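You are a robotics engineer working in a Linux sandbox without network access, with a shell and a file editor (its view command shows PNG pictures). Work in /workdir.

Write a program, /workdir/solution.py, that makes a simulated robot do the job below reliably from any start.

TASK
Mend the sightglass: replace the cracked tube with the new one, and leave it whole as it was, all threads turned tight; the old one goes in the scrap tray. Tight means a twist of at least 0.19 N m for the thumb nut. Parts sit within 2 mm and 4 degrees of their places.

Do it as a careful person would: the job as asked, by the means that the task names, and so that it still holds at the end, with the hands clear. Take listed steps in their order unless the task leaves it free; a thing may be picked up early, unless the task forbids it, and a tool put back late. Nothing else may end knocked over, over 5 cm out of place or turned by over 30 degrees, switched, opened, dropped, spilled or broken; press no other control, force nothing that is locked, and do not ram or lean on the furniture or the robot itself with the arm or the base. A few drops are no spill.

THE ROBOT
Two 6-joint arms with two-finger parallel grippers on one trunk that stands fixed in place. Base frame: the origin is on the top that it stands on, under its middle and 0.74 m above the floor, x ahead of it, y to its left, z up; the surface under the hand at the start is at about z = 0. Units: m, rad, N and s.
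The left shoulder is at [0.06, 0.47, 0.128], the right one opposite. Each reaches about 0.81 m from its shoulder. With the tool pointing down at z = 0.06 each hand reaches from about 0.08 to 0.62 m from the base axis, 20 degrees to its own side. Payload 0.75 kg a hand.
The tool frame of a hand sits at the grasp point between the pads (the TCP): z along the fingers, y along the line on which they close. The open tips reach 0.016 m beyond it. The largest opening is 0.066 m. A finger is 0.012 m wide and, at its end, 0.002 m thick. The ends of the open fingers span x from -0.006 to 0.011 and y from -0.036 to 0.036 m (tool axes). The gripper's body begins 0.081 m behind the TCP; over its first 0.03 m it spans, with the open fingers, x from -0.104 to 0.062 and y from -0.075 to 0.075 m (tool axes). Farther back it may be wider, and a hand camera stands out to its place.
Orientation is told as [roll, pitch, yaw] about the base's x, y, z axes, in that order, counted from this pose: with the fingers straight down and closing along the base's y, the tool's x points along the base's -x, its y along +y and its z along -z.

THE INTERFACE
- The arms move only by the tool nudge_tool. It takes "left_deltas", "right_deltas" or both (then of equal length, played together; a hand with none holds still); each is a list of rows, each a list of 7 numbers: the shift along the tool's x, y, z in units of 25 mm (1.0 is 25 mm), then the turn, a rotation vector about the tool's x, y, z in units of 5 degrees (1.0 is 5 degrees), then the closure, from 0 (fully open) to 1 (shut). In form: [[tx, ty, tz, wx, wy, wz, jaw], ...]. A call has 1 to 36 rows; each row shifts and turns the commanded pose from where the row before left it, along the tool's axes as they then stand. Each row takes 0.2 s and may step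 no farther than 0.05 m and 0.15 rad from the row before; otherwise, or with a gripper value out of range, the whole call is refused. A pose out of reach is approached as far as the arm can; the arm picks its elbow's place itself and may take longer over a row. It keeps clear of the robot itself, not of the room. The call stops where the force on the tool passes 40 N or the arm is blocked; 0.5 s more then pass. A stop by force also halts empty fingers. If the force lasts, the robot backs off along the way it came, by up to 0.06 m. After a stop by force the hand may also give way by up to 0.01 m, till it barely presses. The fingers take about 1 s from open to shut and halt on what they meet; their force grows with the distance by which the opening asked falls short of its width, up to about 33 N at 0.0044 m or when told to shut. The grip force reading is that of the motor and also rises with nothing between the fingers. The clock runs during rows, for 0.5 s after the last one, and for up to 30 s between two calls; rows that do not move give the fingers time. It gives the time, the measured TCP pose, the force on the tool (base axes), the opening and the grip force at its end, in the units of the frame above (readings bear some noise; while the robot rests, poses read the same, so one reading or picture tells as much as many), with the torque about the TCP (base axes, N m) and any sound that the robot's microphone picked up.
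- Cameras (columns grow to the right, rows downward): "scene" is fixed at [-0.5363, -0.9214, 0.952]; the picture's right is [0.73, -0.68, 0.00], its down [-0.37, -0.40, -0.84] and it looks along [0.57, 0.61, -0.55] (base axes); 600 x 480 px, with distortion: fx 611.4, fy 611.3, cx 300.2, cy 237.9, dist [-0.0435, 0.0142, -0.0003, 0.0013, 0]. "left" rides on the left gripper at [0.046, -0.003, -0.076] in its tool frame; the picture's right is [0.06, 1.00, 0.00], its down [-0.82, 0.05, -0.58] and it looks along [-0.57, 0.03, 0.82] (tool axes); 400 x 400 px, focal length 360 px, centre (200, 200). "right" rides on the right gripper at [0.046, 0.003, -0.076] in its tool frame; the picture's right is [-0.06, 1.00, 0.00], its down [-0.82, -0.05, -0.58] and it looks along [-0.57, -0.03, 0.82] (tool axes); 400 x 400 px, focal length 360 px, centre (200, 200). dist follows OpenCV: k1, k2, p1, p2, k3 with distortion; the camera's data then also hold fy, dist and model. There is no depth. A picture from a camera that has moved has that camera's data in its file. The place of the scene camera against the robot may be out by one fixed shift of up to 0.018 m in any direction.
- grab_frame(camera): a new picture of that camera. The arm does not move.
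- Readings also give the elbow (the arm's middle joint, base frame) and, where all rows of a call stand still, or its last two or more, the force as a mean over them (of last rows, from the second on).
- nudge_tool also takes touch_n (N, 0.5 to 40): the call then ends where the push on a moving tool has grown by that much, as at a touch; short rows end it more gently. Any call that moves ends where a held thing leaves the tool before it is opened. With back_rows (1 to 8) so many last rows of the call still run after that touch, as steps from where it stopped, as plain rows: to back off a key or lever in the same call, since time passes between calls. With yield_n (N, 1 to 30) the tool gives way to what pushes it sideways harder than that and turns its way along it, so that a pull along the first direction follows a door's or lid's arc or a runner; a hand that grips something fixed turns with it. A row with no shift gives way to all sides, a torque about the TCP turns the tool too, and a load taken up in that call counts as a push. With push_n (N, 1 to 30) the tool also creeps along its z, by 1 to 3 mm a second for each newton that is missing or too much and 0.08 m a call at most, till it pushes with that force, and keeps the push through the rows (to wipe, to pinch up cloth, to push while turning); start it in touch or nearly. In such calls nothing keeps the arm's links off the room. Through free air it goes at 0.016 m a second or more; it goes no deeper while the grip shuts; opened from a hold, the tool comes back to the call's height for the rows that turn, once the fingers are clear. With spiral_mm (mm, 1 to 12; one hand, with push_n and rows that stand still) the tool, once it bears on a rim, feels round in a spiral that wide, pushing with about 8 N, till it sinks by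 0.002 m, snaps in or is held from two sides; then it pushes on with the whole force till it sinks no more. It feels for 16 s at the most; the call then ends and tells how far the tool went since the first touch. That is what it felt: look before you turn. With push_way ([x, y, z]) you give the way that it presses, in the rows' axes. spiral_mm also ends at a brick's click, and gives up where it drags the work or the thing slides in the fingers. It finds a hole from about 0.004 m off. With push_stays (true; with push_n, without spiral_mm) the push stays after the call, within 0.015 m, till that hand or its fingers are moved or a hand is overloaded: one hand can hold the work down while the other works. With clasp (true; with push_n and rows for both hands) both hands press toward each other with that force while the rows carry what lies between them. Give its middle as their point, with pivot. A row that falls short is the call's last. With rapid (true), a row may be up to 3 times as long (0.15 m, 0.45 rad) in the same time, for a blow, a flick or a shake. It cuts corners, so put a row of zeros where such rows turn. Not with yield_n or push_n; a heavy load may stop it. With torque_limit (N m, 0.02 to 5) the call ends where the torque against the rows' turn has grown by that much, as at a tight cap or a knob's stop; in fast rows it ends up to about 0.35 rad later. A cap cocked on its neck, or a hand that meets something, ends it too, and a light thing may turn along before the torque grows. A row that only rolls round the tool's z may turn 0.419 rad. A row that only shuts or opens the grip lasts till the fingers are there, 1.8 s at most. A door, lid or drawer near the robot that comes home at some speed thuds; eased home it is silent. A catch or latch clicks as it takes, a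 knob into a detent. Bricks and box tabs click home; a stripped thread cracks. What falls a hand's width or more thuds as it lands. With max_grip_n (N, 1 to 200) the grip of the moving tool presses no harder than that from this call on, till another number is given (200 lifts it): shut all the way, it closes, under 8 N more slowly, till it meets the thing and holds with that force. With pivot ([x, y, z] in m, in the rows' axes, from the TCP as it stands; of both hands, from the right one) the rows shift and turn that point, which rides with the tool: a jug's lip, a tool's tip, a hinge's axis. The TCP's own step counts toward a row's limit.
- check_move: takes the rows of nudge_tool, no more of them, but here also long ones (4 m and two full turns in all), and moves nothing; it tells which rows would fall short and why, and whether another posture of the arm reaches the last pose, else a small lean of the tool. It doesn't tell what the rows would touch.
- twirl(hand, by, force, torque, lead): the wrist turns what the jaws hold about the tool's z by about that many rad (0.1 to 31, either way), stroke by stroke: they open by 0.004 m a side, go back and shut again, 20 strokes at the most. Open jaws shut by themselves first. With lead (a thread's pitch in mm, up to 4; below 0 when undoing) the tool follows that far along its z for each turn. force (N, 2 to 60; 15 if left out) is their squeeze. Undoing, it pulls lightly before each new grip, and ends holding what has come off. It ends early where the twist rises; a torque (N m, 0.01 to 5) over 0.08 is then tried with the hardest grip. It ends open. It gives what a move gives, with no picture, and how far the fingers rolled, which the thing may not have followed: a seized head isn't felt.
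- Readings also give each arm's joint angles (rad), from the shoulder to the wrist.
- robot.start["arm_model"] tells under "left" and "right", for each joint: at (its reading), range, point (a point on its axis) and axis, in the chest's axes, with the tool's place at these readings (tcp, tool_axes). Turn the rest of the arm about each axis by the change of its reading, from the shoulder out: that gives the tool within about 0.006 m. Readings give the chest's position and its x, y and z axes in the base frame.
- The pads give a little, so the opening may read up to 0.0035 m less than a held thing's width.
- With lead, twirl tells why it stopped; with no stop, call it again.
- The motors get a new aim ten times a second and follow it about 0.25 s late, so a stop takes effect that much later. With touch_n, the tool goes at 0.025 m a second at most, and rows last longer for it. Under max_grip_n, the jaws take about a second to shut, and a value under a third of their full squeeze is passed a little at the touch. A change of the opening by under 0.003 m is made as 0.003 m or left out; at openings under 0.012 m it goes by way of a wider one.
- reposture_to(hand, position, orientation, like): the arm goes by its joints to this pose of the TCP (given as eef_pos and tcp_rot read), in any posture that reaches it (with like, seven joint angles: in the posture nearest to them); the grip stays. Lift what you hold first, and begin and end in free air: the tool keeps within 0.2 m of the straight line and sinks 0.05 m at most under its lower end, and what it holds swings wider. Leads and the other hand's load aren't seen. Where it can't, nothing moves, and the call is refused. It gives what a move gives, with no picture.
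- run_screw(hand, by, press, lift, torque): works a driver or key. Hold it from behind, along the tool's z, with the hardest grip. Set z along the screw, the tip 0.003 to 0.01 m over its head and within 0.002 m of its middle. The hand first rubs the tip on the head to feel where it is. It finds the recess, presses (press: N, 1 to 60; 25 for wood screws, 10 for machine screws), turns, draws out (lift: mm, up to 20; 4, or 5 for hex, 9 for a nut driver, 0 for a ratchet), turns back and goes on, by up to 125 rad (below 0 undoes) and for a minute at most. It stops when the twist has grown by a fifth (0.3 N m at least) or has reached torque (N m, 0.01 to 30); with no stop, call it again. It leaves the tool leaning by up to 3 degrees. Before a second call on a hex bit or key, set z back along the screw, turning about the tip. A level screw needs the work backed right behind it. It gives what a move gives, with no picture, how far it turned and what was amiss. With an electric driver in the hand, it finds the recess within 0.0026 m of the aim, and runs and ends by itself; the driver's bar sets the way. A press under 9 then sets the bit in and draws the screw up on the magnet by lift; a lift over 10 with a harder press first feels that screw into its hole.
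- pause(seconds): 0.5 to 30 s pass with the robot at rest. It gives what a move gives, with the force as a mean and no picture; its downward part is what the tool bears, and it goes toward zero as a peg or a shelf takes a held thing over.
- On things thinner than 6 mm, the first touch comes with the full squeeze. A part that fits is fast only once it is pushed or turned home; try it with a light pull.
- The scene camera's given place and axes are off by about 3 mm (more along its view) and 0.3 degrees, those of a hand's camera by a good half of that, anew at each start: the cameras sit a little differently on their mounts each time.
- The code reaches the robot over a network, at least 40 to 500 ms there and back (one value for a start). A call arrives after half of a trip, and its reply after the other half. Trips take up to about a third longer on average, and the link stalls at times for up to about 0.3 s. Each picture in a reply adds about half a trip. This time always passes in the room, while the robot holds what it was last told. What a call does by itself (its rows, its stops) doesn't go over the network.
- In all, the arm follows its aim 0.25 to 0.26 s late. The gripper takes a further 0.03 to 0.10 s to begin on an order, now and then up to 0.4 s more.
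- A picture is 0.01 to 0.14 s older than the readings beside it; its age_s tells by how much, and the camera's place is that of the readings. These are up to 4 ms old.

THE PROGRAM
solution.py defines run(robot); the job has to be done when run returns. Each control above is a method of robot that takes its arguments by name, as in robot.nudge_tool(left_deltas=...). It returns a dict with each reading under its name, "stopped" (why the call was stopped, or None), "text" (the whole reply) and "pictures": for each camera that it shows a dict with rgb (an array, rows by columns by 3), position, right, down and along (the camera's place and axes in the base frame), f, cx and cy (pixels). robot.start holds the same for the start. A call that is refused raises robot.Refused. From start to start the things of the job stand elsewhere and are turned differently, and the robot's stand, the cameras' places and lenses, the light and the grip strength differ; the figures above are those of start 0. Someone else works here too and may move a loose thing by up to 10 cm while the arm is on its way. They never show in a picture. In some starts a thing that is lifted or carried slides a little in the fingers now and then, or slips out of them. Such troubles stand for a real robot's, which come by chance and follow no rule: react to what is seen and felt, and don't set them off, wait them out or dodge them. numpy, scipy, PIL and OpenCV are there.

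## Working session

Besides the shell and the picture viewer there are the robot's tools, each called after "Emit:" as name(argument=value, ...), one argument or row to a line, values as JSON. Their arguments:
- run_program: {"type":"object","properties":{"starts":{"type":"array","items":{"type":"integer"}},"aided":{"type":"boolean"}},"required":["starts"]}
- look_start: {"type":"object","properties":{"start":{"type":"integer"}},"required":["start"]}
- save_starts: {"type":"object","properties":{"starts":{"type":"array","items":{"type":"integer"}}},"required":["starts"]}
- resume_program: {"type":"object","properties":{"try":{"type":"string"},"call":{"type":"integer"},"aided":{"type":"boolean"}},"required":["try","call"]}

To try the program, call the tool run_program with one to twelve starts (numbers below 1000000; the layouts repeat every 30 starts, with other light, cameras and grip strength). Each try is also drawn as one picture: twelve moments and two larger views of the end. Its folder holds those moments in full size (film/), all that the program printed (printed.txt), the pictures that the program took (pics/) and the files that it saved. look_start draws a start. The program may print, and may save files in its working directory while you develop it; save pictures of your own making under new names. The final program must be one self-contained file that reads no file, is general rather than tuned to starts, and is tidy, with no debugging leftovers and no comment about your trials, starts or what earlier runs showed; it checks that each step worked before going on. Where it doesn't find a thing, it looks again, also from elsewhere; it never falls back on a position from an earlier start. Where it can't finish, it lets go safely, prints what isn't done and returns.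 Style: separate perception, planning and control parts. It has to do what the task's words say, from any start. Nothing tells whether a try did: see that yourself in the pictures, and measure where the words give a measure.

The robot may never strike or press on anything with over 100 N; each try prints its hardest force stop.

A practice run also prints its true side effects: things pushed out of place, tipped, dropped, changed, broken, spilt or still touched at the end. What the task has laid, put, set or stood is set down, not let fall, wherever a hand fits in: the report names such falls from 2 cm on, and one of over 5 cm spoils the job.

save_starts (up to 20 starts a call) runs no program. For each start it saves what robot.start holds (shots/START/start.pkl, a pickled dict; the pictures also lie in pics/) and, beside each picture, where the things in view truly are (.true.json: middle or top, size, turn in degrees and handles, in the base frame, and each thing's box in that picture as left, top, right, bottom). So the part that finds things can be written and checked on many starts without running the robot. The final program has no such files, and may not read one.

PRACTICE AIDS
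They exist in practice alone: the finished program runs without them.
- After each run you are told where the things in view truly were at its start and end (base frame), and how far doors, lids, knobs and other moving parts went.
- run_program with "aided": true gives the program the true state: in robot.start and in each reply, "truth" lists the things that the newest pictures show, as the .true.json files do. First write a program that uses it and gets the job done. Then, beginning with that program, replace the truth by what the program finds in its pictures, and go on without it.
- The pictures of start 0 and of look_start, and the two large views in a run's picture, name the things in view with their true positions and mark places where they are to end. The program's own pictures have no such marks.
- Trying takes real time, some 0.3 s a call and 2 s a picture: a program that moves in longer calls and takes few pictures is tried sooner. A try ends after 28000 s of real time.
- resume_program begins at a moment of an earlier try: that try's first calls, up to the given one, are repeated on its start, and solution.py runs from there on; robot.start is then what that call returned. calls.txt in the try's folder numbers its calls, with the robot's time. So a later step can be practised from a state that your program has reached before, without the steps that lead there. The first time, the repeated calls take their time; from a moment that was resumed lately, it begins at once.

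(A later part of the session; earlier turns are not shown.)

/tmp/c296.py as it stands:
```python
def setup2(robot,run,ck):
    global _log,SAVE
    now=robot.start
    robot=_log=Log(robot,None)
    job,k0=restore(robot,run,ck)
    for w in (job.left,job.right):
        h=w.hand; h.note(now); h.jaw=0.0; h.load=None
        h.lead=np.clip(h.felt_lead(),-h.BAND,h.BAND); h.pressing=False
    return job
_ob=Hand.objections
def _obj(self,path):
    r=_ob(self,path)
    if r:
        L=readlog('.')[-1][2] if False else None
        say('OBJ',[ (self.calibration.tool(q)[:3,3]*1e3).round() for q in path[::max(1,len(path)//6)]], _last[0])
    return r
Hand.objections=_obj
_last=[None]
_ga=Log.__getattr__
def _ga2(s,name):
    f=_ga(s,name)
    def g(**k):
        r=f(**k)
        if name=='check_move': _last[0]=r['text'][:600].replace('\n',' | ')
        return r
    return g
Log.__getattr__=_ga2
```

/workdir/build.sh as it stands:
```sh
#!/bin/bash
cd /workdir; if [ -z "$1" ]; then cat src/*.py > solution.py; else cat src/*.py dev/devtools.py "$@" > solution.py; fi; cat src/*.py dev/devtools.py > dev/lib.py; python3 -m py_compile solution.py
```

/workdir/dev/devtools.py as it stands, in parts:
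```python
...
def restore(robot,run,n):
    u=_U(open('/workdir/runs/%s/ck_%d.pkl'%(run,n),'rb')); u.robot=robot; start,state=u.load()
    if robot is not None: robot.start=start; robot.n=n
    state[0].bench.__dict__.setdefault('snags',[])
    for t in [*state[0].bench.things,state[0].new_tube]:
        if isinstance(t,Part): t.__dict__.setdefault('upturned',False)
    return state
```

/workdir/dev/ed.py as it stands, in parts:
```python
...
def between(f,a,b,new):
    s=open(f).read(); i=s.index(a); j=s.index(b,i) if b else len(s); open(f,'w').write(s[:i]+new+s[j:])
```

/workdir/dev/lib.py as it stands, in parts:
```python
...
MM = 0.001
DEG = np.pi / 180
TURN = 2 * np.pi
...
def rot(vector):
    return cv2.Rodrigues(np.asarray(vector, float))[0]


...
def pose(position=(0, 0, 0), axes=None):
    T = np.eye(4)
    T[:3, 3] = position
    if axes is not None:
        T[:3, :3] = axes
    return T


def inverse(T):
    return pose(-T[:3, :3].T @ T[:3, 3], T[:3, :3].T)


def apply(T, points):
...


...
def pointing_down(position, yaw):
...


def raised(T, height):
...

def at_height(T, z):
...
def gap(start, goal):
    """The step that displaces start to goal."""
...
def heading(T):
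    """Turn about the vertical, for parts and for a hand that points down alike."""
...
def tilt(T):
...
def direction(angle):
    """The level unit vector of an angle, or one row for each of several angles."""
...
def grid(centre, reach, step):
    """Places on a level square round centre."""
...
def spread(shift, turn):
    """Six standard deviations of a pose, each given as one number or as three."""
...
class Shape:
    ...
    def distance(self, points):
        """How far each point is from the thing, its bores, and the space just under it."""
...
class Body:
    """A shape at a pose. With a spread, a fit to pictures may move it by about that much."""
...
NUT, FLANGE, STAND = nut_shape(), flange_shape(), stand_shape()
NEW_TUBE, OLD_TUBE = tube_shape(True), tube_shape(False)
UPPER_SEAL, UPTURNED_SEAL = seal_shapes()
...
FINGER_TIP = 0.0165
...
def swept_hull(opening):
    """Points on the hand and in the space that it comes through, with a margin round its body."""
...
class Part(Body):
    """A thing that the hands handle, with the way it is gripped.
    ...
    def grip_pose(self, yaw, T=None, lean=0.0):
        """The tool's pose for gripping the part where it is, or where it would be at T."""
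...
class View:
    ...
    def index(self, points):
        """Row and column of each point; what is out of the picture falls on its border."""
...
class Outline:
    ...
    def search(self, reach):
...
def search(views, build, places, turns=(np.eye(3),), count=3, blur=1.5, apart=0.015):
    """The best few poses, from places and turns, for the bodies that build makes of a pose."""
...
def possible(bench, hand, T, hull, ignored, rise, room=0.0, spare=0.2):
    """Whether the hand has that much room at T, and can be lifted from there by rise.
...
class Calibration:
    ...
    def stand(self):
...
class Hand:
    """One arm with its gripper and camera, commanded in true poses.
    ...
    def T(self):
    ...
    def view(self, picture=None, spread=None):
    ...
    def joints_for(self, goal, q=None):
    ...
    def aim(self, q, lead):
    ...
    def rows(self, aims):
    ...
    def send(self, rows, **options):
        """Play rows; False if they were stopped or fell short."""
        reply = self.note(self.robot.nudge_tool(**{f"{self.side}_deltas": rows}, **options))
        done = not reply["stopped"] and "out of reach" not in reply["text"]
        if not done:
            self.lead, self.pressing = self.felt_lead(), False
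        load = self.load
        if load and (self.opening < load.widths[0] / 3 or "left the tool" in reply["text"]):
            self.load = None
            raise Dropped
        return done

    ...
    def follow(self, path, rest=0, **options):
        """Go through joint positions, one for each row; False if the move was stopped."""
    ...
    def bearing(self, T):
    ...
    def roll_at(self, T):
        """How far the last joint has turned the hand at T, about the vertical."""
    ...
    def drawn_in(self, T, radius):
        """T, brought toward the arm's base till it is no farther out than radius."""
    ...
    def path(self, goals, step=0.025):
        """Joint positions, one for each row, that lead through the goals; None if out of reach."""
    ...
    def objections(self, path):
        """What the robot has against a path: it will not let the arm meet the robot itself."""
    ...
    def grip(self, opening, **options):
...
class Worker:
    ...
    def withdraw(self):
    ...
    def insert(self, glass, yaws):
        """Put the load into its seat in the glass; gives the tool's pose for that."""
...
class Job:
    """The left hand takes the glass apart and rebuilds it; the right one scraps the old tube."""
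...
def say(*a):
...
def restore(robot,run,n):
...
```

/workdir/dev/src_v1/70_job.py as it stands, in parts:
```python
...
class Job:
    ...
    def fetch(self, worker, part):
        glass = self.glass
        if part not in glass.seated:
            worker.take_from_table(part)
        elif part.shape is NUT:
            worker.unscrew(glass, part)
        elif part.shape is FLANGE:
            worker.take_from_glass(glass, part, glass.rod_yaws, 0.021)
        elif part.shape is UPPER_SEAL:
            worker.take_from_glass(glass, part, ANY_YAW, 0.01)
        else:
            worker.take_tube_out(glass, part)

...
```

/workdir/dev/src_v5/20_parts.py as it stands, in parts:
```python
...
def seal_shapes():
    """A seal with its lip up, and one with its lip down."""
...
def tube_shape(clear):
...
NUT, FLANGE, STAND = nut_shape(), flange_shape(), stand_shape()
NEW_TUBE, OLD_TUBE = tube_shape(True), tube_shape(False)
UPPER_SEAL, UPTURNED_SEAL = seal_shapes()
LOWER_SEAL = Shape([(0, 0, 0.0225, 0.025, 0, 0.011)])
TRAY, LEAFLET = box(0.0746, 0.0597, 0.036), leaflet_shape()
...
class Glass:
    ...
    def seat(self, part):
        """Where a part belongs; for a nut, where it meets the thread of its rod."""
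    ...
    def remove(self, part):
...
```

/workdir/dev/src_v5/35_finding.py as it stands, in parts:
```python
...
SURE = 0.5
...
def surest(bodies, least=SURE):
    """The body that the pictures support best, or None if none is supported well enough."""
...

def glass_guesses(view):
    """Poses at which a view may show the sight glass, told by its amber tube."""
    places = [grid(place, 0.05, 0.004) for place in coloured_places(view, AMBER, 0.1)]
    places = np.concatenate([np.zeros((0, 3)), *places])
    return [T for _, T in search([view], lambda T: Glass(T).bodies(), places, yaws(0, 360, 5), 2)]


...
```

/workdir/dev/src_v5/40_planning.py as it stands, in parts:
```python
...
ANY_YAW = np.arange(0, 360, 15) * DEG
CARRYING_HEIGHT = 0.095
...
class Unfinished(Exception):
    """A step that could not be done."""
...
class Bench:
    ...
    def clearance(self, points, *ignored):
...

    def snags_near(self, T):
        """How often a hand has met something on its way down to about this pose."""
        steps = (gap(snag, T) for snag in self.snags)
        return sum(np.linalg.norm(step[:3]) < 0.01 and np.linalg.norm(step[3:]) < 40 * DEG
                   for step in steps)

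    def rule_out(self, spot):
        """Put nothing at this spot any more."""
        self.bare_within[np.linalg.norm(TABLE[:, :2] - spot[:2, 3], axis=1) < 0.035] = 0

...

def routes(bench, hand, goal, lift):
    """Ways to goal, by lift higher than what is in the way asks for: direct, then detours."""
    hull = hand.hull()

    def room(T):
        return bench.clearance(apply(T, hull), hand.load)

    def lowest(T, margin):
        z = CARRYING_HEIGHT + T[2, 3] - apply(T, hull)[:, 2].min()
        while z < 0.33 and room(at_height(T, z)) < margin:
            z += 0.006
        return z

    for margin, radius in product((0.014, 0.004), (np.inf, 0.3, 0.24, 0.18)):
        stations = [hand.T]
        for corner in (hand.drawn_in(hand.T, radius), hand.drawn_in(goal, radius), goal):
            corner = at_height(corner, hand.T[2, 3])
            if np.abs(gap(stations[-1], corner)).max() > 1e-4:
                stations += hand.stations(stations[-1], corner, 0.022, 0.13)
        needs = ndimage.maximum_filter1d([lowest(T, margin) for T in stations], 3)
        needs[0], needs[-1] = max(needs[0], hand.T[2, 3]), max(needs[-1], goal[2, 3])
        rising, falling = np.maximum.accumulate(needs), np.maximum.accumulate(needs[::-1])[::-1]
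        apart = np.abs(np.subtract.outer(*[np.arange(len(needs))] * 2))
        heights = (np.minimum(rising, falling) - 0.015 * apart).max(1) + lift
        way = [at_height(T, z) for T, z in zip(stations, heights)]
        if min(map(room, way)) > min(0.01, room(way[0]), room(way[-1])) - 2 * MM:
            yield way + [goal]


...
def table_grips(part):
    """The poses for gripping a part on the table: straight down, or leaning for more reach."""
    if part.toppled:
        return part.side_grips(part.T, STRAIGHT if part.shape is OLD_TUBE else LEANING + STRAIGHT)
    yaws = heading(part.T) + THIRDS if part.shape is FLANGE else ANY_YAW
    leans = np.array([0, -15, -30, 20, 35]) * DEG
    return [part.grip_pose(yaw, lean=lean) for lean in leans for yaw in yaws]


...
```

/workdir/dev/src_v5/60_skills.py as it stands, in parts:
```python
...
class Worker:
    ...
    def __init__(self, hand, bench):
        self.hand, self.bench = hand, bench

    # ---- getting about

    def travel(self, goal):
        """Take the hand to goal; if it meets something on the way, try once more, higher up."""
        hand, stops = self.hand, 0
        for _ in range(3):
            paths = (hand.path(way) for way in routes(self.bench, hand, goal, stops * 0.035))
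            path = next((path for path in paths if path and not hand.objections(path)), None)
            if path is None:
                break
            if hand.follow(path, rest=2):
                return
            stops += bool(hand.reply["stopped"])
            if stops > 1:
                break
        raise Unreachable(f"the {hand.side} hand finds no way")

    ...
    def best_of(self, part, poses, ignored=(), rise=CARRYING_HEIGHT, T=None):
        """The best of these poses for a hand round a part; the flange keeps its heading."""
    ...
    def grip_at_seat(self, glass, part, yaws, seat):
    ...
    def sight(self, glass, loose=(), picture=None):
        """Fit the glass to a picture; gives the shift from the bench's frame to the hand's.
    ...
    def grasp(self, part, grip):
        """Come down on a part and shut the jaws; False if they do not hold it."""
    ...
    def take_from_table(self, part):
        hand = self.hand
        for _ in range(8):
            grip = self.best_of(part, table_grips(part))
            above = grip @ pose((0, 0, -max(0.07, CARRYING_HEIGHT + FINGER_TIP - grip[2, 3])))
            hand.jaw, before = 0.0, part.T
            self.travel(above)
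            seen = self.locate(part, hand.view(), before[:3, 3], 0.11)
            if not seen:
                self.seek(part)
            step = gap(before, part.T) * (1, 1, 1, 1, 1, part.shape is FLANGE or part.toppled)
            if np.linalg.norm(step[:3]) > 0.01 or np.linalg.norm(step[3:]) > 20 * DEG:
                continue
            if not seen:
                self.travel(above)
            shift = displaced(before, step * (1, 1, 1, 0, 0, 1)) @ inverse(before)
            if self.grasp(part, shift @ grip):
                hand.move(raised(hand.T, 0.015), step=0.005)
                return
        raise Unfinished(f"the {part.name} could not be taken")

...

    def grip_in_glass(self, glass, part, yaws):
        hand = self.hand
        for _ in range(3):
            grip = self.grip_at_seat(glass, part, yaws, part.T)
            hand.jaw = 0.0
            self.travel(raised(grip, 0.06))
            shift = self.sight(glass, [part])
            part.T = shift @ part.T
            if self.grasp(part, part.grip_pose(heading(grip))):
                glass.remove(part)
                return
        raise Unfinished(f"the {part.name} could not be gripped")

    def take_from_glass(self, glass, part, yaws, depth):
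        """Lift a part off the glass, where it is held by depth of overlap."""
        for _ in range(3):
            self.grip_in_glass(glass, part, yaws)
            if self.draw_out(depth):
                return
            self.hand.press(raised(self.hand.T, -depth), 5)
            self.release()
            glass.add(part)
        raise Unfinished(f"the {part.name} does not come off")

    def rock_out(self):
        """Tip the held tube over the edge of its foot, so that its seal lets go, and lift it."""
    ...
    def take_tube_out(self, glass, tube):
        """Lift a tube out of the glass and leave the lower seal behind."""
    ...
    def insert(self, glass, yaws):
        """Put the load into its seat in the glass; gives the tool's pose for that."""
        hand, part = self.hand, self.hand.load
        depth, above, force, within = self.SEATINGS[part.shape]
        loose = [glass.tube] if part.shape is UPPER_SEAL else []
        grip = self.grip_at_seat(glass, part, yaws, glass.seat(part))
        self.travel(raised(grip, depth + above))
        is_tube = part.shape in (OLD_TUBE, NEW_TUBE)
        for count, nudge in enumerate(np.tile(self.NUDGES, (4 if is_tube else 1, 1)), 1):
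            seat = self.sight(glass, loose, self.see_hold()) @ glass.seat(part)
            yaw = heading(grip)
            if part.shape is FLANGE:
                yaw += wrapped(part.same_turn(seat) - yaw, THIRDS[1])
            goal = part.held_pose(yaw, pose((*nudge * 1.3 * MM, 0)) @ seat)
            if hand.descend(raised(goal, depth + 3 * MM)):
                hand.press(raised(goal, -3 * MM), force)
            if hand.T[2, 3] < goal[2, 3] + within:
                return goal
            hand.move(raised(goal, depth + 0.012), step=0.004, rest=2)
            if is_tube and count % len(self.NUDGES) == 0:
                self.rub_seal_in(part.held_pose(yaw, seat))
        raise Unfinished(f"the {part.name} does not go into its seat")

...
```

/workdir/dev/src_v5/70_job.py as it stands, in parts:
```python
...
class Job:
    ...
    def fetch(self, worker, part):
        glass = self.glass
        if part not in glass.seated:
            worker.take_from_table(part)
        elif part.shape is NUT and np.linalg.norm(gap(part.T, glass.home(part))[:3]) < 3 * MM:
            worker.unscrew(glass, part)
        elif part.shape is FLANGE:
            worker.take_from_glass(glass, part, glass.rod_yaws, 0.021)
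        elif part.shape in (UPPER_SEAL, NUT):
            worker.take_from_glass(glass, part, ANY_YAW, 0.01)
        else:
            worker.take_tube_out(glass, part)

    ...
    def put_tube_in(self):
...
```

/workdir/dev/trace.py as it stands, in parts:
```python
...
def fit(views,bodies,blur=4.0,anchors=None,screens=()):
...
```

```bash
cd /workdir && cat > dev/moved.py <<'EOF'
import sys,re,glob,os; sys.path.insert(0,'/workdir/dev')
from lib import *
import lib
def states(step):
    got={}
    for d in sorted(glob.glob('/workdir/runs/1[1-4]*_start*'))[::-1]:
        S=int(d.split('start')[-1])
        if S%30 in got or not os.path.exists(d+'/say.txt'): continue
        m=re.search(r'CHECKPOINT (\d+) '+step,open(d+'/say.txt').read())
        if m:
            try: got[S%30]=(d.split('/')[-1],restore(None,d.split('/')[-1],int(m.group(1)))[0])
            except Exception as e: pass
    return got
if __name__=='__main__':
    for step in ('survey_bench','take_tube_out','scrap_tube'):
        g=states(step); print(step,len(g),sorted(g))
EOF
./build.sh; python3 dev/moved.py; grep -h "NOTE seek" runs/*/say.txt | wc -l;  grep -h "NOTE seek" runs/*/say.txt | cut -c1-120 | sort -u | head -50
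```

```text
survey_bench 4 [6, 15, 25, 26]
take_tube_out 4 [6, 15, 25, 26]
scrap_tube 3 [15, 25, 26]
56
[232] NOTE seek top flange [ -0.98 239.74   0.  ] [ -2.38 216.02   0.6 ]
[238] NOTE seek top flange [131.09 163.9    0.  ] [107.53 113.77   0.43]
[280] NOTE seek upper seal [261.07 169.6    0.  ] [361.28 241.05  -0.51]
[322] NOTE seek cracked tube [182.23 -17.4    0.  ] [196.35  13.62   0.29]
[325] NOTE seek new tube [264.49 253.79  -0.07] [207.99 321.98   0.14]
[326] NOTE seek cracked tube [182.64 -18.25   0.  ] [194.99  12.48   0.21]
[327] NOTE seek cracked tube [184.48 -19.07   0.  ] [222.79  41.68  21.87]
[343] NOTE seek cracked tube [222.79  41.68  21.87] [104.61  24.76  21.55]
[353] NOTE seek cracked tube [174.71  12.81   0.  ] [140.94 -81.9   22.  ]
[376] NOTE seek upper seal [250.26 350.41  -0.31] [235.71 276.93  -0.  ]
[388] NOTE seek upper seal [ 39.13 249.99  -1.35] [-24.38 308.41  -0.29]
[390] NOTE seek upper seal [  9.14 170.32  -0.91] [-72.26 194.67  -0.05]
[392] NOTE seek top flange [  9.6  230.26   0.  ] [ -4.67 171.25   0.74]
[394] NOTE seek upper seal [230.35 330.03  -0.06] [136.17 323.13  -0.06]
[395] NOTE seek upper seal [270.79 339.14  -0.42] [302.07 257.6    0.03]
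[406] NOTE seek upper seal [ 49.61 138.31   0.  ] [ 83.53 163.27  -0.57]
[406] NOTE seek upper seal [ 49.61 138.31   0.  ] [ 87.07 161.39   0.08]
[406] NOTE seek upper seal [189.84 288.34  -0.83] [138.89 242.85  -0.03]
[415] NOTE seek top flange [ -1.54 228.38   0.  ] [ 20.21 160.52  -0.8 ]
[421] NOTE seek new tube [300.74 258.82   0.  ] [259.42 337.83  22.18]
[425] NOTE seek thumb nut [196.37 243.27   0.  ] [206.04 363.18   8.82]
[429] NOTE seek thumb nut [-40.57 177.85   0.  ] [-114.78  263.35    8.97]
[433] NOTE seek thumb nut [-101.95  282.1     0.  ] [ 21.43 306.88   8.94]
[437] NOTE seek new tube [300.74 258.82   0.  ] [260.43 337.89  21.95]
[446] NOTE seek new tube [253.71 430.57   1.3 ] [268.02 366.45   0.67]
[447] NOTE seek thumb nut [240.41 228.84   0.  ] [166.64 179.07   0.17]
[466] NOTE seek top flange [-51.11 227.71  -0.42] [-33.04 283.85  -0.65]
[46] NOTE seek new tube [150. 250.   0.] [285.25 268.31  -0.01]
[46] NOTE seek new tube [150. 250.   0.] [286.01 270.1    0.01]
[46] NOTE seek new tube [150. 250.   0.] [287.   267.89   0.05]
[46] NOTE seek new tube [150. 250.   0.] [287.88 270.09   0.2 ]
[476] NOTE seek thumb nut [-11.97 169.8   -0.02] [-100.94  176.62   -0.03]
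[476] NOTE seek upper seal [298.33 491.67   0.57] [296.54 453.96   0.11]
[478] NOTE seek upper seal [-4.36 95.73  0.  ] [-25.73 171.74  -0.5 ]
[478] NOTE seek upper seal [-4.36 95.73  0.  ] [-25.91 172.04  -0.47]
[482] NOTE seek upper seal [289.62 387.81   1.2 ] [267.87 407.8    0.12]
[525] NOTE seek upper seal [258.99 390.53  -0.71] [237.92 361.65  -0.06]
[52] NOTE seek new tube [150. 250.   0.] [327.86 222.65   0.27]
[52] NOTE seek new tube [150. 250.   0.] [327.97 223.14   0.23]
[533] NOTE seek upper seal [259.01 390.36  -0.83] [249.49 364.48  -0.14]
[53] NOTE seek new tube [150. 250.   0.] [324.4  221.19   0.08]
[53] NOTE seek new tube [150. 250.   0.] [329.9  224.79   0.17]
[54] NOTE seek new tube [150. 250.   0.] [  9.8  101.21   0.5 ]
[54] NOTE seek new tube [150. 250.   0.] [  9.96 100.26   0.37]
[54] NOTE seek new tube [150. 250.   0.] [ 10.85 101.14   0.17]
[54] NOTE seek new tube [150. 250.   0.] [11.44 98.88  0.19]
[557] NOTE seek thumb nut [221.81 227.69   0.03] [198.73 325.74   0.  ]
[564] NOTE seek upper seal [273.6  435.62  25.  ] [256.73 396.36  -0.09]
[569] NOTE seek thumb nut [131.65 250.99   0.54] [ 76.23 192.31   0.21]
[579] NOTE seek thumb nut [280.14 510.06  -0.34] [300.44 455.4   -0.1 ]
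```

```bash
cd /workdir && sed -i "s#runs/1\[1-4\]\*_start\*#runs/*_start*#" dev/moved.py && python3 dev/moved.py; ls runs/*/ck_*.pkl | wc -l; df -h /workdir | tail -1
```

```text
survey_bench 30 [0, 1, 2, 3, 4, 5, 6, 7, 8, 9, 10, 11, 12, 13, 14, 15, 16, 17, 18, 19, 20, 21, 22, 23, 24, 25, 26, 27, 28, 29]
take_tube_out 30 [0, 1, 2, 3, 4, 5, 6, 7, 8, 9, 10, 11, 12, 13, 14, 15, 16, 17, 18, 19, 20, 21, 22, 23, 24, 25, 26, 27, 28, 29]
scrap_tube 30 [0, 1, 2, 3, 4, 5, 6, 7, 8, 9, 10, 11, 12, 13, 14, 15, 16, 17, 18, 19, 20, 21, 22, 23, 24, 25, 26, 27, 28, 29]
1891
/dev/vda        252G   17G   65G  21% /
```

```bash
cd /workdir && cat dev/ed.py; python3 - <<'EOF'
import re
def rep(f,a,b):
    s=open(f).read(); assert s.count(a)==1,(f,a,s.count(a)); open(f,'w').write(s.replace(a,b))
P='/workdir/src/40_planning.py'; S='/workdir/src/60_skills.py'; J='/workdir/src/70_job.py'
rep(P,'''def routes(bench, hand, goal, lift):
    """Ways to goal, by lift higher than what is in the way asks for: direct, then detours."""
    hull = hand.hull()
''','''def routes(bench, hand, goal, lift, trail):
    """Ways to goal, by lift higher than what is in the way asks for: direct, then detours.

    The last of them first go back along the hand's trail, which leads out of a tight corner.
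    """
    hull = hand.hull()
''')
rep(P,'''    for margin, radius in product((0.014, 0.004), (np.inf, 0.3, 0.24, 0.18)):
        stations = [hand.T]
        for corner in (hand.drawn_in(hand.T, radius), hand.drawn_in(goal, radius), goal):
            corner = at_height(corner, hand.T[2, 3])
''','''    counts = sorted({min(count, len(trail)) for count in (0, 3, 8, 16)})
    for count, margin, radius in product(counts, (0.014, 0.004), (np.inf, 0.3, 0.24, 0.18)):
        back = trail[::-1][:count]
        if not all(room(T) > 2 * MM for T in back):
            return
        start = back[-1] if back else hand.T
        stations = [start]
        for corner in (hand.drawn_in(start, radius), hand.drawn_in(goal, radius), goal):
            corner = at_height(corner, start[2, 3])
''')
rep(P,"max(needs[0], hand.T[2, 3])","max(needs[0], start[2, 3])")
rep(P,"yield way + [goal]","yield back + way + [goal]")
rep(P,'''    leans = np.array([0, -15, -30, 20, 35]) * DEG
    return [part.grip_pose(yaw, lean=lean) for lean in leans for yaw in yaws]''','''    leans = [0, -15, -30, 20, 35] + ([] if part.shape is UPPER_SEAL else [-45, -55])
    return [part.grip_pose(yaw, lean=lean * DEG) for lean in leans for yaw in yaws]''')
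rep(S,'''        self.hand, self.bench = hand, bench
''','''        self.hand, self.bench = hand, bench
        self.trail = []
''')
rep(S,'''            paths = (hand.path(way) for way in routes(self.bench, hand, goal, stops * 0.035))
            path = next((path for path in paths if path and not hand.objections(path)), None)
            if path is None:
                break
            if hand.follow(path, rest=2):
                return
''','''            for way in routes(self.bench, hand, goal, stops * 0.035, self.trail):
                path = hand.path(way)
                if path and not hand.objections(path):
                    break
            else:
                break
            trail, self.trail = self.trail, []
            if hand.follow(path, rest=2):
                self.trail = (trail + way)[-16:]
                return
''')
rep(J,'''        elif part.shape in (UPPER_SEAL, NUT):
            worker.take_from_glass(glass, part, ANY_YAW, 0.01)''','''        elif part.shape is UPPER_SEAL:
            worker.take_from_glass(glass, part, ANY_YAW, 0.021)
        elif part.shape is NUT:
            worker.take_from_glass(glass, part, ANY_YAW, 0.01)''')
s=open('/workdir/dev/devtools.py').read()
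s=s.replace("    state[0].bench.__dict__.setdefault('snags',[])\n","    state[0].bench.__dict__.setdefault('snags',[])\n    for w in (state[0].left,state[0].right): w.__dict__.setdefault('trail',[])\n")
open('/workdir/dev/devtools.py','w').write(s)
EOF
./build.sh
cat > /tmp/mc.py <<'EOF'
import sys; sys.path.insert(0,'/workdir/dev')
from moved import *
import collections,pickle
Hand.keeps_clear=lambda s,T,m: True
part_no=int(sys.argv[1]); rng=np.random.default_rng(part_no)
G=states('take_tube_out'); A=states('survey_bench'); res=[]
def put(hand,T):
    q=hand.joints_for(T,np.r_[hand.chain.swing_sense*hand.bearing(T),0,1.5,0,1.64,hand.chain.roll_sense*hand.roll_at(T)]); hand.q=q; return q is not None
def go(w,goal):
    for way in routes(w.bench,w.hand,goal,0,w.trail):
        p=w.hand.path(way)
        if p: 
            n=0
            while n<min(len(w.trail),len(way)) and way[n] is w.trail[-1-n]: n+=1
            w.trail=(w.trail+way)[-16:]; w.hand.q=p[-1]; return n
    return None
def attempt(job,w,part):
    hand=w.hand; hand.load=None; hand.jaw=0; w.trail=[]; job.bench.snags=[]
    home=pointing_down(hand.chain.points[0]*(1,1,0)+0.25*direction(hand.bearing(job.glass.stand.T))+(0,0,0.25),hand.bearing(job.glass.stand.T))
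    put(hand,home)
    for k in range(8):
        try: grip=w.best_of(part,table_grips(part))
        except Unreachable: return 'nogrip'
        above=grip@pose((0,0,-max(0.07,CARRYING_HEIGHT+FINGER_TIP-grip[2,3])))
        if go(w,above) is not None: break
        job.bench.snags.append(grip)
    else: return 'noin'
    hand.q=hand.joints_for(raised(grip,0.015)); 
    if hand.q is None: return 'nolift'
    old=part.hold; part.hold=inverse(grip)@part.T; hand.load=part
    w0=hand.reply[hand.side+'_width']; hand.reply[hand.side+'_width']=np.mean(part.widths)
    n=go(w,home); hand.load=None; part.hold=old; hand.reply[hand.side+'_width']=w0
    if n is None: return 'noout'
    return 'ok'+('_retry' if k else '')+('_back' if n else '')+('_lean%d'%round(tilt(grip)/DEG) if tilt(grip)>40*DEG else '')
for L in sorted(G)[part_no::2]:
    name,job=G[L]; glass=job.glass; bench=job.bench
    for w in (job.left,job.right): w.hand.reply=dict(w.hand.reply)
    for part in [job.old_tube,job.new_tube,glass.upper_seal,glass.flange,*glass.nuts[:2]]:
        T0=part.T
        for k in range(5):
            for _ in range(50):
                part.T=pose(rng.uniform(0.05,0.1)*direction(rng.uniform(0,TURN)))@T0
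                if bench.clearance(apply(part.T,part.shape.hull()),part)>0.012: break
            r=attempt(job,job.right if part is job.old_tube else job.left,part)
            if not r.startswith('ok'): r+=' other:'+attempt(job,job.left if part is job.old_tube else job.right,part)
            res.append((L,part.name,r,part.T[:2,3].round(3)))
            if r!='ok': print(res[-1],flush=True)
        part.T=T0
print(collections.Counter((r[1],r[2]) for r in res))
EOF
export OMP_NUM_THREADS=1 OPENBLAS_NUM_THREADS=1; (timeout 560 python3 /tmp/mc.py 0 > /tmp/mc0.txt 2>&1 &  timeout 560 python3 /tmp/mc.py 1 > /tmp/mc1.txt 2>&1; wait); cat /tmp/mc0.txt /tmp/mc1.txt | cut -c1-900
```

```text
def rep(f,a,b):
    s=open(f).read(); assert s.count(a)==1,(f,a,s.count(a)); open(f,'w').write(s.replace(a,b))
def between(f,a,b,new):
    s=open(f).read(); i=s.index(a); j=s.index(b,i) if b else len(s); open(f,'w').write(s[:i]+new+s[j:])
(22, 'thumb nut', 'ok_retry_lean45', array([0.42, 0.09]))
Counter({('thumb nut', 'ok'): 149, ('cracked tube', 'ok'): 75, ('new tube', 'ok'): 75, ('upper seal', 'ok'): 75, ('top flange', 'ok'): 75, ('thumb nut', 'ok_retry_lean45'): 1})
Counter({('thumb nut', 'ok'): 150, ('cracked tube', 'ok'): 75, ('new tube', 'ok'): 75, ('upper seal', 'ok'): 75, ('top flange', 'ok'): 75})
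```

```bash
cd /workdir && cat > /tmp/mcreal.py <<'EOF'
import re,glob,collections
def states(step):
    got={}
    for d in sorted(glob.glob('/workdir/runs/*_start*'))[::-1]:
        S=int(d.split('start')[-1])
        if S%30 in got or not os.path.exists(d+'/say.txt'): continue
        m=re.search(r'CHECKPOINT (\d+) '+step,open(d+'/say.txt').read())
        if m:
            try: got[S%30]=(d.split('/')[-1],restore(None,d.split('/')[-1],int(m.group(1)))[0])
            except Exception as e: pass
    return got
def run(robot):
    real=Job(robot); real.left.withdraw(); real.right.withdraw()
    RH={'left':real.left.hand,'right':real.right.hand}; PRE=[]; N=[0]
    def objections(self,path):
        r=RH[self.side]; pre=PRE[::-len(PRE)//12][::-1] if PRE else []
        path=pre+path[::-len(path)//(35-len(pre))][::-1]
        aims=[r.aim(r.q,r.lead)]+[r.aim(q,0) for q in path]; N[0]+=1
        try: text=robot.check_move(**{f"{self.side}_deltas": r.rows(aims)})["text"]
        except robot.Refused: return True
        return "short" in text
    Hand.objections=objections
    seed=int(os.getcwd().split('start')[-1]); rng=np.random.default_rng(seed)
    G=states('take_tube_out'); res=[]
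    def put(hand,T):
        hand.q=hand.joints_for(T,np.r_[hand.chain.swing_sense*hand.bearing(T),0,1.5,0,1.64,hand.chain.roll_sense*hand.roll_at(T)])
    def go(w,goal):
        for way in routes(w.bench,w.hand,goal,0,w.trail):
            p=w.hand.path(way)
            if p and not w.hand.objections(p): 
                n=0
                while n<min(len(w.trail),len(way)) and way[n] is w.trail[-1-n]: n+=1
                w.trail=(w.trail+way)[-16:]; w.hand.q=p[-1]; PRE.extend(p); return n
        return None
    def attempt(job,w,part):
        hand=w.hand; hand.load=None; hand.jaw=0; w.trail=[]; job.bench.snags=[]
        home=pointing_down(hand.chain.points[0]*(1,1,0)+0.25*direction(hand.bearing(job.glass.stand.T))+(0,0,0.25),hand.bearing(job.glass.stand.T))
        put(hand,home); PRE[:]=[hand.q]
        for k in range(8):
            try: grip=w.best_of(part,table_grips(part))
            except Unreachable: return 'nogrip'
            above=grip@pose((0,0,-max(0.07,CARRYING_HEIGHT+FINGER_TIP-grip[2,3])))
            if go(w,above) is not None: break
            job.bench.snags.append(grip)
        else: return 'noin'
        hand.q=hand.joints_for(raised(grip,0.015)); PRE.append(hand.q)
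        old=part.hold; part.hold=inverse(grip)@part.T; hand.load=part
        w0=hand.reply[hand.side+'_width']; hand.reply[hand.side+'_width']=np.mean(part.widths)
        n=go(w,home); hand.load=None; part.hold=old; hand.reply[hand.side+'_width']=w0
        if n is None: return 'noout'
        return 'ok'+('_retry%d'%k if k else '')+('_back%d'%n if n else '')+('_lean%d'%round(tilt(grip)/DEG) if tilt(grip)>40*DEG else '')
    t0=time.time()
    for L in sorted(G)[seed%2::2]:
        name,job=G[L]; glass=job.glass; bench=job.bench
        for w in (job.left,job.right): w.hand.reply=dict(w.hand.reply)
        for part in [job.old_tube,job.new_tube,glass.upper_seal,glass.flange,*glass.nuts]:
            T0=part.T
            for k in range(2):
                for _ in range(8):
                    part.T=pose(rng.uniform(0.05,0.1)*direction(rng.uniform(0,TURN)))@T0
                    if bench.clearance(apply(part.T,part.shape.hull()),part)>0.012 and np.hypot(part.T[0,3]+0.03,part.T[1,3])<0.15: break
                else: continue
                n=N[0]; r=attempt(job,job.right if part is job.old_tube else job.left,part)
                if not r.startswith('ok'): r+=' other:'+attempt(job,job.left if part is job.old_tube else job.right,part)
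                res.append((L,part.name,r,part.T[:2,3].round(3),N[0]-n))
                if r!='ok': print(res[-1],flush=True)
            part.T=T0
        if time.time()-t0>500: print('cut at',L); break
    print(collections.Counter((r[1],r[2]) for r in res))
EOF
./build.sh /tmp/mcreal.py
```

```text
(no output)
```

Emit:
run_program(
  starts=[0,1],
  aided=true,
)

```text
start 0: the program ran to its end; ended at 34 s after 100 calls; force stops 0; side effects: none; picture: runs/150_start0/film.png
truly, at the start (base frame, m): rubber seal middle [0.22, 0.11, 0.063], turned -90.0 degrees; new tube middle [0.271, 0.253, 0.038], turned 127.0 degrees; top flange middle [0.22, 0.11, 0.152], turned -90.0 degrees; thumb nut middle [0.264, 0.11, 0.164], turned -90.0 degrees; thumb nut middle [0.198, 0.148, 0.164], turned -90.0 degrees; thumb nut middle [0.198, 0.072, 0.164], turned -90.0 degrees; cracked tube middle [0.22, 0.11, 0.099], turned -90.0 degrees; scrap tray top [0.143, -0.185, 0.004], turned -78.0 degrees; leaflet middle [0.513, 0.299, 0.133], turned -92.0 degrees
truly, at the end (base frame, m): rubber seal middle [0.22, 0.11, 0.063], turned -90.0 degrees; new tube middle [0.271, 0.253, 0.038], turned 127.0 degrees; top flange middle [0.22, 0.11, 0.152], turned -90.0 degrees; thumb nut middle [0.264, 0.11, 0.164], turned -90.0 degrees; thumb nut middle [0.198, 0.148, 0.164], turned -90.0 degrees; thumb nut middle [0.198, 0.072, 0.164], turned -90.0 degrees; cracked tube middle [0.22, 0.11, 0.099], turned -90.0 degrees; scrap tray top [0.143, -0.185, 0.004], turned -78.0 degrees; leaflet middle [0.513, 0.299, 0.133], turned -92.0 degrees; scrap tray middle [0.143, -0.185, 0.02], turned -78.0 degrees
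Counter({('cracked tube', 'ok'): 16, ('upper seal', 'ok'): 8, ('thumb nut', 'ok'): 7, ('top flange', 'ok'): 1})

start 1: the program ran to its end; ended at 38 s after 103 calls; force stops 0; side effects: none; picture: runs/150_start1/film.png
truly, at the start (base frame, m): new tube middle [0.276, 0.314, 0.038], turned -121.0 degrees; top flange middle [0.22, 0.11, 0.152], turned -90.0 degrees; thumb nut middle [0.264, 0.11, 0.164], turned -90.0 degrees; thumb nut middle [0.198, 0.148, 0.164], turned -90.0 degrees; thumb nut middle [0.198, 0.072, 0.164], turned -90.0 degrees; cracked tube middle [0.22, 0.11, 0.099], turned -90.0 degrees; scrap tray top [0.287, -0.086, 0.004], turned -70.0 degrees; leaflet middle [0.488, 0.256, 0.133], turned -89.0 degrees
truly, at the end (base frame, m): new tube middle [0.276, 0.314, 0.038], turned -121.0 degrees; top flange middle [0.22, 0.11, 0.152], turned -90.0 degrees; thumb nut middle [0.264, 0.11, 0.164], turned -90.0 degrees; thumb nut middle [0.198, 0.148, 0.164], turned -90.0 degrees; thumb nut middle [0.198, 0.072, 0.164], turned -90.0 degrees; cracked tube middle [0.22, 0.11, 0.099], turned -90.0 degrees; scrap tray top [0.287, -0.086, 0.004], turned -70.0 degrees; leaflet middle [0.488, 0.256, 0.133], turned -89.0 degrees
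Counter({('thumb nut', 'ok'): 15, ('cracked tube', 'ok'): 14, ('upper seal', 'ok'): 3, ('new tube', 'ok'): 1})
```

```bash
cd /workdir && python3 - <<'EOF'
s=open('/tmp/mcreal.py').read()
i=s.index("    t0=time.time()")
s=s[:i]+'''    name,job=G[26 if seed%2 else 25]; glass=job.glass; bench=job.bench; print('stand',glass.stand.T[:2,3])
    for w in (job.left,job.right): w.hand.reply=dict(w.hand.reply)
    parts=[job.old_tube,job.new_tube,glass.upper_seal,glass.flange,*glass.nuts]
    bench.things=[t for t in bench.things if t not in parts]
    for part in ([glass.upper_seal,glass.nuts[0],glass.flange] if seed%2 else [job.old_tube,job.new_tube]):
        print(part.name)
        for y in (np.arange(0.12,-0.07,-0.03) if part is job.old_tube else np.arange(0.14,0.01,-0.03)):
            row=[]
            for x in (np.arange(-0.03,0.22,0.03) if part is job.old_tube else np.arange(-0.17,0.14,0.03)):
                part.T=pose((x,y,0))
                r='.' if bench.clearance(apply(part.T,part.shape.hull()),part)<0.01 else attempt(job,job.right if part is job.old_tube else job.left,part)
                row.append(r.replace('ok_','').replace('retry','r').replace('back','b').replace('lean','l'))
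            print('%.2f'%y,' '.join('%-7s'%r for r in row),flush=True)
'''
open('/tmp/mcmap.py','w').write(s)
EOF
./build.sh /tmp/mcmap.py
```

```text
(no output)
```

Emit:
run_program(
  starts=[0,1],
  aided=true,
)

```text
start 0: the program ran to its end; ended at 59 s after 164 calls; force stops 0; side effects: none; picture: runs/151_start0/film.png
truly, at the start (base frame, m): rubber seal middle [0.22, 0.11, 0.063], turned -90.0 degrees; new tube middle [0.271, 0.253, 0.038], turned 127.0 degrees; top flange middle [0.22, 0.11, 0.152], turned -90.0 degrees; thumb nut middle [0.264, 0.11, 0.164], turned -90.0 degrees; thumb nut middle [0.198, 0.148, 0.164], turned -90.0 degrees; thumb nut middle [0.198, 0.072, 0.164], turned -90.0 degrees; cracked tube middle [0.22, 0.11, 0.099], turned -90.0 degrees; scrap tray top [0.143, -0.185, 0.004], turned -78.0 degrees; leaflet middle [0.513, 0.299, 0.133], turned -92.0 degrees
truly, at the end (base frame, m): rubber seal middle [0.22, 0.11, 0.063], turned -90.0 degrees; new tube middle [0.271, 0.253, 0.038], turned 127.0 degrees; top flange middle [0.22, 0.11, 0.152], turned -90.0 degrees; thumb nut middle [0.264, 0.11, 0.164], turned -90.0 degrees; thumb nut middle [0.198, 0.148, 0.164], turned -90.0 degrees; thumb nut middle [0.198, 0.072, 0.164], turned -90.0 degrees; cracked tube middle [0.22, 0.11, 0.099], turned -90.0 degrees; scrap tray top [0.143, -0.185, 0.004], turned -78.0 degrees; leaflet middle [0.513, 0.299, 0.133], turned -92.0 degrees; scrap tray middle [0.143, -0.185, 0.02], turned -78.0 degrees
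stand [0.22 0.12]
cracked tube
0.12 .       .       ok      ok      ok      ok      .       .       .      
0.09 .       .       ok      ok      ok      ok      .       .       .      
0.06 .       .       .       ok      ok      ok      .       .       .      
0.03 .       .       .       .       ok      ok      .       .       .      
0.00 .       .       .       .       ok      .       .       .       .      
-0.03 .       .       .       .       ok      .       .       .       .      
-0.06 .       .       .       ok      ok      ok      .       .       .      
new tube
0.14 ok      ok      ok      .       .       .       ok      ok      ok      ok      .      
0.11 ok      ok      ok      .       .       .       .       ok      ok      ok      .      
0.08 ok      ok      ok      .       .       .       .       ok      ok      ok      .      
0.05 ok      b3      b3      .       .       .       .       .       ok      ok      .      
0.02 r1      b8      b3      b3      .       .       .       .       .       ok      .

start 1: the program ran to its end; ended at 72 s after 182 calls; force stops 0; side effects: none; picture: runs/151_start1/film.png
truly, at the start (base frame, m): new tube middle [0.276, 0.314, 0.038], turned -121.0 degrees; top flange middle [0.22, 0.11, 0.152], turned -90.0 degrees; thumb nut middle [0.264, 0.11, 0.164], turned -90.0 degrees; thumb nut middle [0.198, 0.148, 0.164], turned -90.0 degrees; thumb nut middle [0.198, 0.072, 0.164], turned -90.0 degrees; cracked tube middle [0.22, 0.11, 0.099], turned -90.0 degrees; scrap tray top [0.287, -0.086, 0.004], turned -70.0 degrees; leaflet middle [0.488, 0.256, 0.133], turned -89.0 degrees
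truly, at the end (base frame, m): new tube middle [0.276, 0.314, 0.038], turned -121.0 degrees; top flange middle [0.22, 0.11, 0.152], turned -90.0 degrees; thumb nut middle [0.264, 0.11, 0.164], turned -90.0 degrees; thumb nut middle [0.198, 0.148, 0.164], turned -90.0 degrees; thumb nut middle [0.198, 0.072, 0.164], turned -90.0 degrees; cracked tube middle [0.22, 0.11, 0.099], turned -90.0 degrees; scrap tray top [0.287, -0.086, 0.004], turned -70.0 degrees; leaflet middle [0.488, 0.256, 0.133], turned -89.0 degrees
stand [0.13 0.06]
upper seal
0.14 ok      ok      ok      ok      ok      ok      ok      .       .       .       .      
0.11 ok      ok      ok      ok      ok      ok      ok      .       .       .       .      
0.08 .       .       .       ok      ok      ok      .       .       .       .       .      
0.05 .       .       .       noin    .       .       .       .       .       .       .      
0.02 .       .       .       ok      .       .       .       .       .       .       .      
thumb nut
0.14 ok      ok      ok      ok      ok      ok      ok      ok      .       .       .      
0.11 ok      ok      ok      ok      ok      ok      ok      ok      .       .       .      
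0.08 .       .       b3      ok      ok      ok      ok      ok      .       .       .      
0.05 .       .       .       ok      ok      .       .       .       .       .       .      
0.02 .       .       .       b3      .       .       .       .       .       .       .      
top flange
0.14 ok      ok      ok      ok      ok      ok      .       .       .       .       .      
0.11 .       .       .       ok      ok      ok      .       .       .       .       .      
0.08 .       .       .       .       .       .       .       .       .       .       .      
0.05 .       .       .       .       .       .       .       .       .       .       .      
0.02 .       .       .       .       .       .       .       .       .       .       .
```

```bash
cd /workdir && ./build.sh && cat > /tmp/a2.py <<'EOF'
import sys; sys.path.insert(0,'/workdir/dev')
from moved import *
job,k=restore(None,'145_start296',453)
w=job.left; hand=w.hand; bench=job.bench; part=job.glass.upper_seal; hand.jaw=0
part.T=pose((-0.08,0.05,0)); hull=swept_hull(part.opening)
home=pointing_down(hand.chain.points[0]*(1,1,0)+0.25*direction(hand.bearing(job.glass.stand.T))+(0,0,0.25),hand.bearing(job.glass.stand.T))
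hand.q=hand.joints_for(home,np.r_[hand.chain.swing_sense*hand.bearing(home),0,1.5,0,1.64,hand.chain.roll_sense*hand.roll_at(home)])
for g in table_grips(part):
    if possible(bench,hand,g,hull,[part],CARRYING_HEIGHT,spare=0.06):
        above=g@pose((0,0,-max(0.07,CARRYING_HEIGHT+FINGER_TIP-g[2,3])))
        H=hand.hull()
        ws=list(routes(bench,hand,above,0,[]))
        print('yaw %.0f'%(heading(g)/DEG),'z',g[:3,2],'clear %.0f'%(1e3*bench.clearance(apply(g,hull),part)),'above %.0f'%(1e3*bench.clearance(apply(above,H))),[round(1e3*bench.clearance(apply(raised(above,d),H))) for d in (0.006,0.012,0.03)],len(ws),[round(x[-2][2,3],3) for x in ws],[hand.path(x) is not None for x in ws])
EOF
python3 /tmp/a2.py
```

```text
yaw 165 z [ 0.33 -0.09 -0.94] clear 6 above 6 [6, 6, 6] 6 [np.float64(0.333), np.float64(0.333), np.float64(0.333), np.float64(0.333), np.float64(0.333), np.float64(0.333)] [False, False, False, False, False, False]
yaw 165 z [ 0.55 -0.15 -0.82] clear 1 above 49 [49, 49, 49] 6 [np.float64(0.109), np.float64(0.109), np.float64(0.109), np.float64(0.109), np.float64(0.109), np.float64(0.109)] [True, True, True, True, True, True]
yaw 180 z [ 0.57 -0.   -0.82] clear 9 above 48 [48, 43, 37] 5 [np.float64(0.109), np.float64(0.109), np.float64(0.109), np.float64(0.109), np.float64(0.109)] [True, True, True, True, True]
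yaw -165 z [ 0.55  0.15 -0.82] clear 4 above 40 [38, 34, 25] 2 [np.float64(0.332), np.float64(0.332)] [False, False]
yaw -150 z [ 0.5   0.29 -0.82] clear 1 above 27 [27, 27, 21] 2 [np.float64(0.332), np.float64(0.332)] [False, False]
```

```bash
cd /workdir && cat > /tmp/a3.py <<'EOF'
import sys; sys.path.insert(0,'/workdir/dev')
from moved import *
tube=Part('t',OLD_TUBE,np.eye(4)); hull=np.r_[swept_hull(0.056)]
tip=np.linspace((8,0,16),(-2,0,16),6); root=np.linspace((25,0,-81),(-36,0,-81),6); P=[]
for f in (0,.5,1): P.append(np.linspace(tip+(0,3*f,0),root+(0,45*f,0),40).reshape(-1,3)*MM+(0,0.056/2,0))
P=np.concatenate(P); P=np.r_[P,P*(1,-1,1)]
for ang in (0,6,12,18,24,30):
    row=[]
    for d in range(0,61,10):
        T=pose(np.array([0,0,0.061+0.022*np.sin(ang*DEG)])-0.003*direction(d*DEG)*(ang>0),rot(ang*DEG*direction((d+90)*DEG)))
        if STAND.distance(apply(T,OLD_TUBE.hull())[apply(T,OLD_TUBE.hull())[:,2]>0.08]).min()<0: row.append('   x    '); continue
        c=[(STAND.distance(apply(T@tube.grip_pose(y,np.eye(4)),hull)).min(),y) for y in ANY_YAW]; b=max(c)
        row.append('%4.1f/%4.1f'%(b[0]*1e3,1e3*STAND.distance(apply(T@tube.grip_pose(b[1],np.eye(4)),P)).min()))
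    print(ang,' '.join(row))
EOF
python3 /tmp/a3.py; for f in $(ls -d runs/1[0-4]*_start*/say.txt | tail -60); do awk '/===== take_tube_out/{f=1} f&&/fit sight/{print; exit}' $f; done | grep -o "cracked:[0-9./]*" | sort | tr '\n' ' '
```

```text
0  8.3/ 2.3  8.3/ 2.3  8.3/ 2.3  8.3/ 2.3  8.3/ 2.3  8.3/ 2.3  8.3/ 2.3
6 13.8/ 9.4 13.2/ 9.3 12.3/10.9 11.8/10.5 10.8/10.0  9.8/ 8.7  8.7/ 7.3
12 23.0/19.5 21.9/19.6 20.3/18.1 19.1/15.9 18.0/14.9 16.7/12.6 15.2/13.4
18    x     31.6/19.3 30.3/14.6 28.1/10.3 26.6/ 8.3 24.5/ 8.7 22.4/11.4
24 33.5/25.1 30.9/17.7    x     29.1/12.0 30.2/12.4 30.4/14.8 32.6/18.4
30 31.9/25.1 30.7/14.3 28.2/ 9.2    x     25.5/12.1 22.3/16.6 26.3/17.7
cracked:0.80/151 cracked:0.81/148 cracked:0.81/152 cracked:0.83/142 
```

```bash
cd /workdir && python3 - <<'EOF'
import sys; sys.path.insert(0,'dev')
from ed import *
P='src/40_planning.py'; S='src/60_skills.py'; J='src/70_job.py'; F='src/35_finding.py'; Q='src/20_parts.py'
between(P,'    def snags_near(self, T):','    def rule_out','''    def snags_near(self, T):
        """How often a hand has not got through to about this pose; the very pose counts twice."""
        steps = [gap(snag, T) for snag in self.snags]
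        return sum(np.linalg.norm(step[:3]) < 0.01 and np.linalg.norm(step[3:]) < angle * DEG
                   for step in steps for angle in (5, 40))

''')
rep(S,'''            hand.jaw, before = 0.0, part.T
            self.travel(above)
''','''            hand.jaw, before = 0.0, part.T
            try:
                self.travel(above)
            except Unreachable:
                self.bench.snags.append(grip)
                continue
''')
rep(Q,'''UPPER_SEAL, UPTURNED_SEAL = seal_shapes()''','''TUBES = NEW_TUBE, OLD_TUBE
UPPER_SEAL, UPTURNED_SEAL = seal_shapes()''')
rep(Q,'''NEW_TUBE, OLD_TUBE = tube_shape(True), tube_shape(False)
TUBES = NEW_TUBE, OLD_TUBE
''','''NEW_TUBE, OLD_TUBE = TUBES = tube_shape(True), tube_shape(False)
''')
rep(S,"is_tube = part.shape in (OLD_TUBE, NEW_TUBE)","is_tube = part.shape in TUBES")
rep(F,'''def glass_guesses(view):''','''def find_leaning(view, tube, screens):
    """A body that fits better than the tube does, leaning with its foot near the tube's; or None."""
    places = grid(tube.T[:3, 3] + (0, 0, 6 * MM), 8 * MM, 4 * MM)
    turns = [rot(lean) for lean in grid(0, 28 * DEG, 4 * DEG)]
    found = []
    for _, T in search([view], lambda T: [Body(tube.shape, T)], places, turns, apart=6 * MM):
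        found.append(Body(tube.shape, T, spread(4 * MM, (4 * DEG, 4 * DEG, 0))))
        fit([view], found[-1:], 8.0, screens=screens)
    return surest(found, max(SURE, tube.support + 0.1))


def glass_guesses(view):''')
between(S,'    def grip_in_glass(','    def take_from_glass(','''    def grip_in_glass(self, glass, part, yaws):
        """Grip a part that sits in the glass; a tube that leans is gripped along its own axis."""
        hand = self.hand
        for _ in range(3):
            grip = self.grip_at_seat(glass, part, yaws, part.T)
            hand.jaw = 0.0
            self.travel(raised(grip, 0.06))
            picture = hand.picture()
            part.T = self.sight(glass, [part], picture) @ part.T
            grip = part.grip_pose(heading(grip))
            doubtful = part.shape in TUBES and part.support < 0.65
            leaning = doubtful and find_leaning(hand.view(picture), part, [glass.stand])
            if leaning:
                part.T = leaning.T
                grips = [part.T @ part.grip_pose(yaw, np.eye(4)) for yaw in ANY_YAW]
                grip = self.best_of(part, grips, [glass.lower_seal], 0.06)
                self.travel(grip @ pose((0, 0, -0.06)))
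            if self.grasp(part, grip):
                glass.remove(part)
                return
            if leaning:
                part.T = glass.seat(part)
        raise Unfinished(f"the {part.name} could not be gripped")

''')
EOF
grep -n "best_of(part, poses, \[glass" src/60_skills.py
cat > /tmp/t285.py <<'EOF'
def st(): return [(t['name'][-4:],t['centre'],t['tilt']) for t in _log.truth if ('seal' in t['name'] or 'cracked' in t['name']) and t['centre'][2]>.03]
def peek(tag):
    _log.grab_frame(camera='left'); print(tag,st())
_fle=find_leaning
def find_leaning(view,tube,screens):
    t=time.time(); b=_fle(view,tube,screens); print('leaning',tube.support,b and (b.support,b.T[:3,3]*1e3,b.T[:3,2],tilt(b.T)/DEG,apply(b.T,(0,0,0.0378))),time.time()-t); return b
def run(robot):
    job=setup2(robot,'145_start285',274)
    left,glass=job.left,job.glass; hand=left.hand
    peek('start')
    try:
        job.take_tube_out(); job.put_tube_in(); peek('end')
    except Exception as e:
        import traceback; traceback.print_exc()
    print(''.join(l[:220] for l in open('say.txt') if re.search('NOTE|grasp|!!|insert|release|hold|draw',l))[:5000])
import re
EOF
./build.sh dev/trace.py /tmp/c296.py /tmp/t285.py
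```

```text
59:        return self.best_of(part, poses, [glass.tube, glass.upper_seal, glass.flange], 0.06, seat)
```

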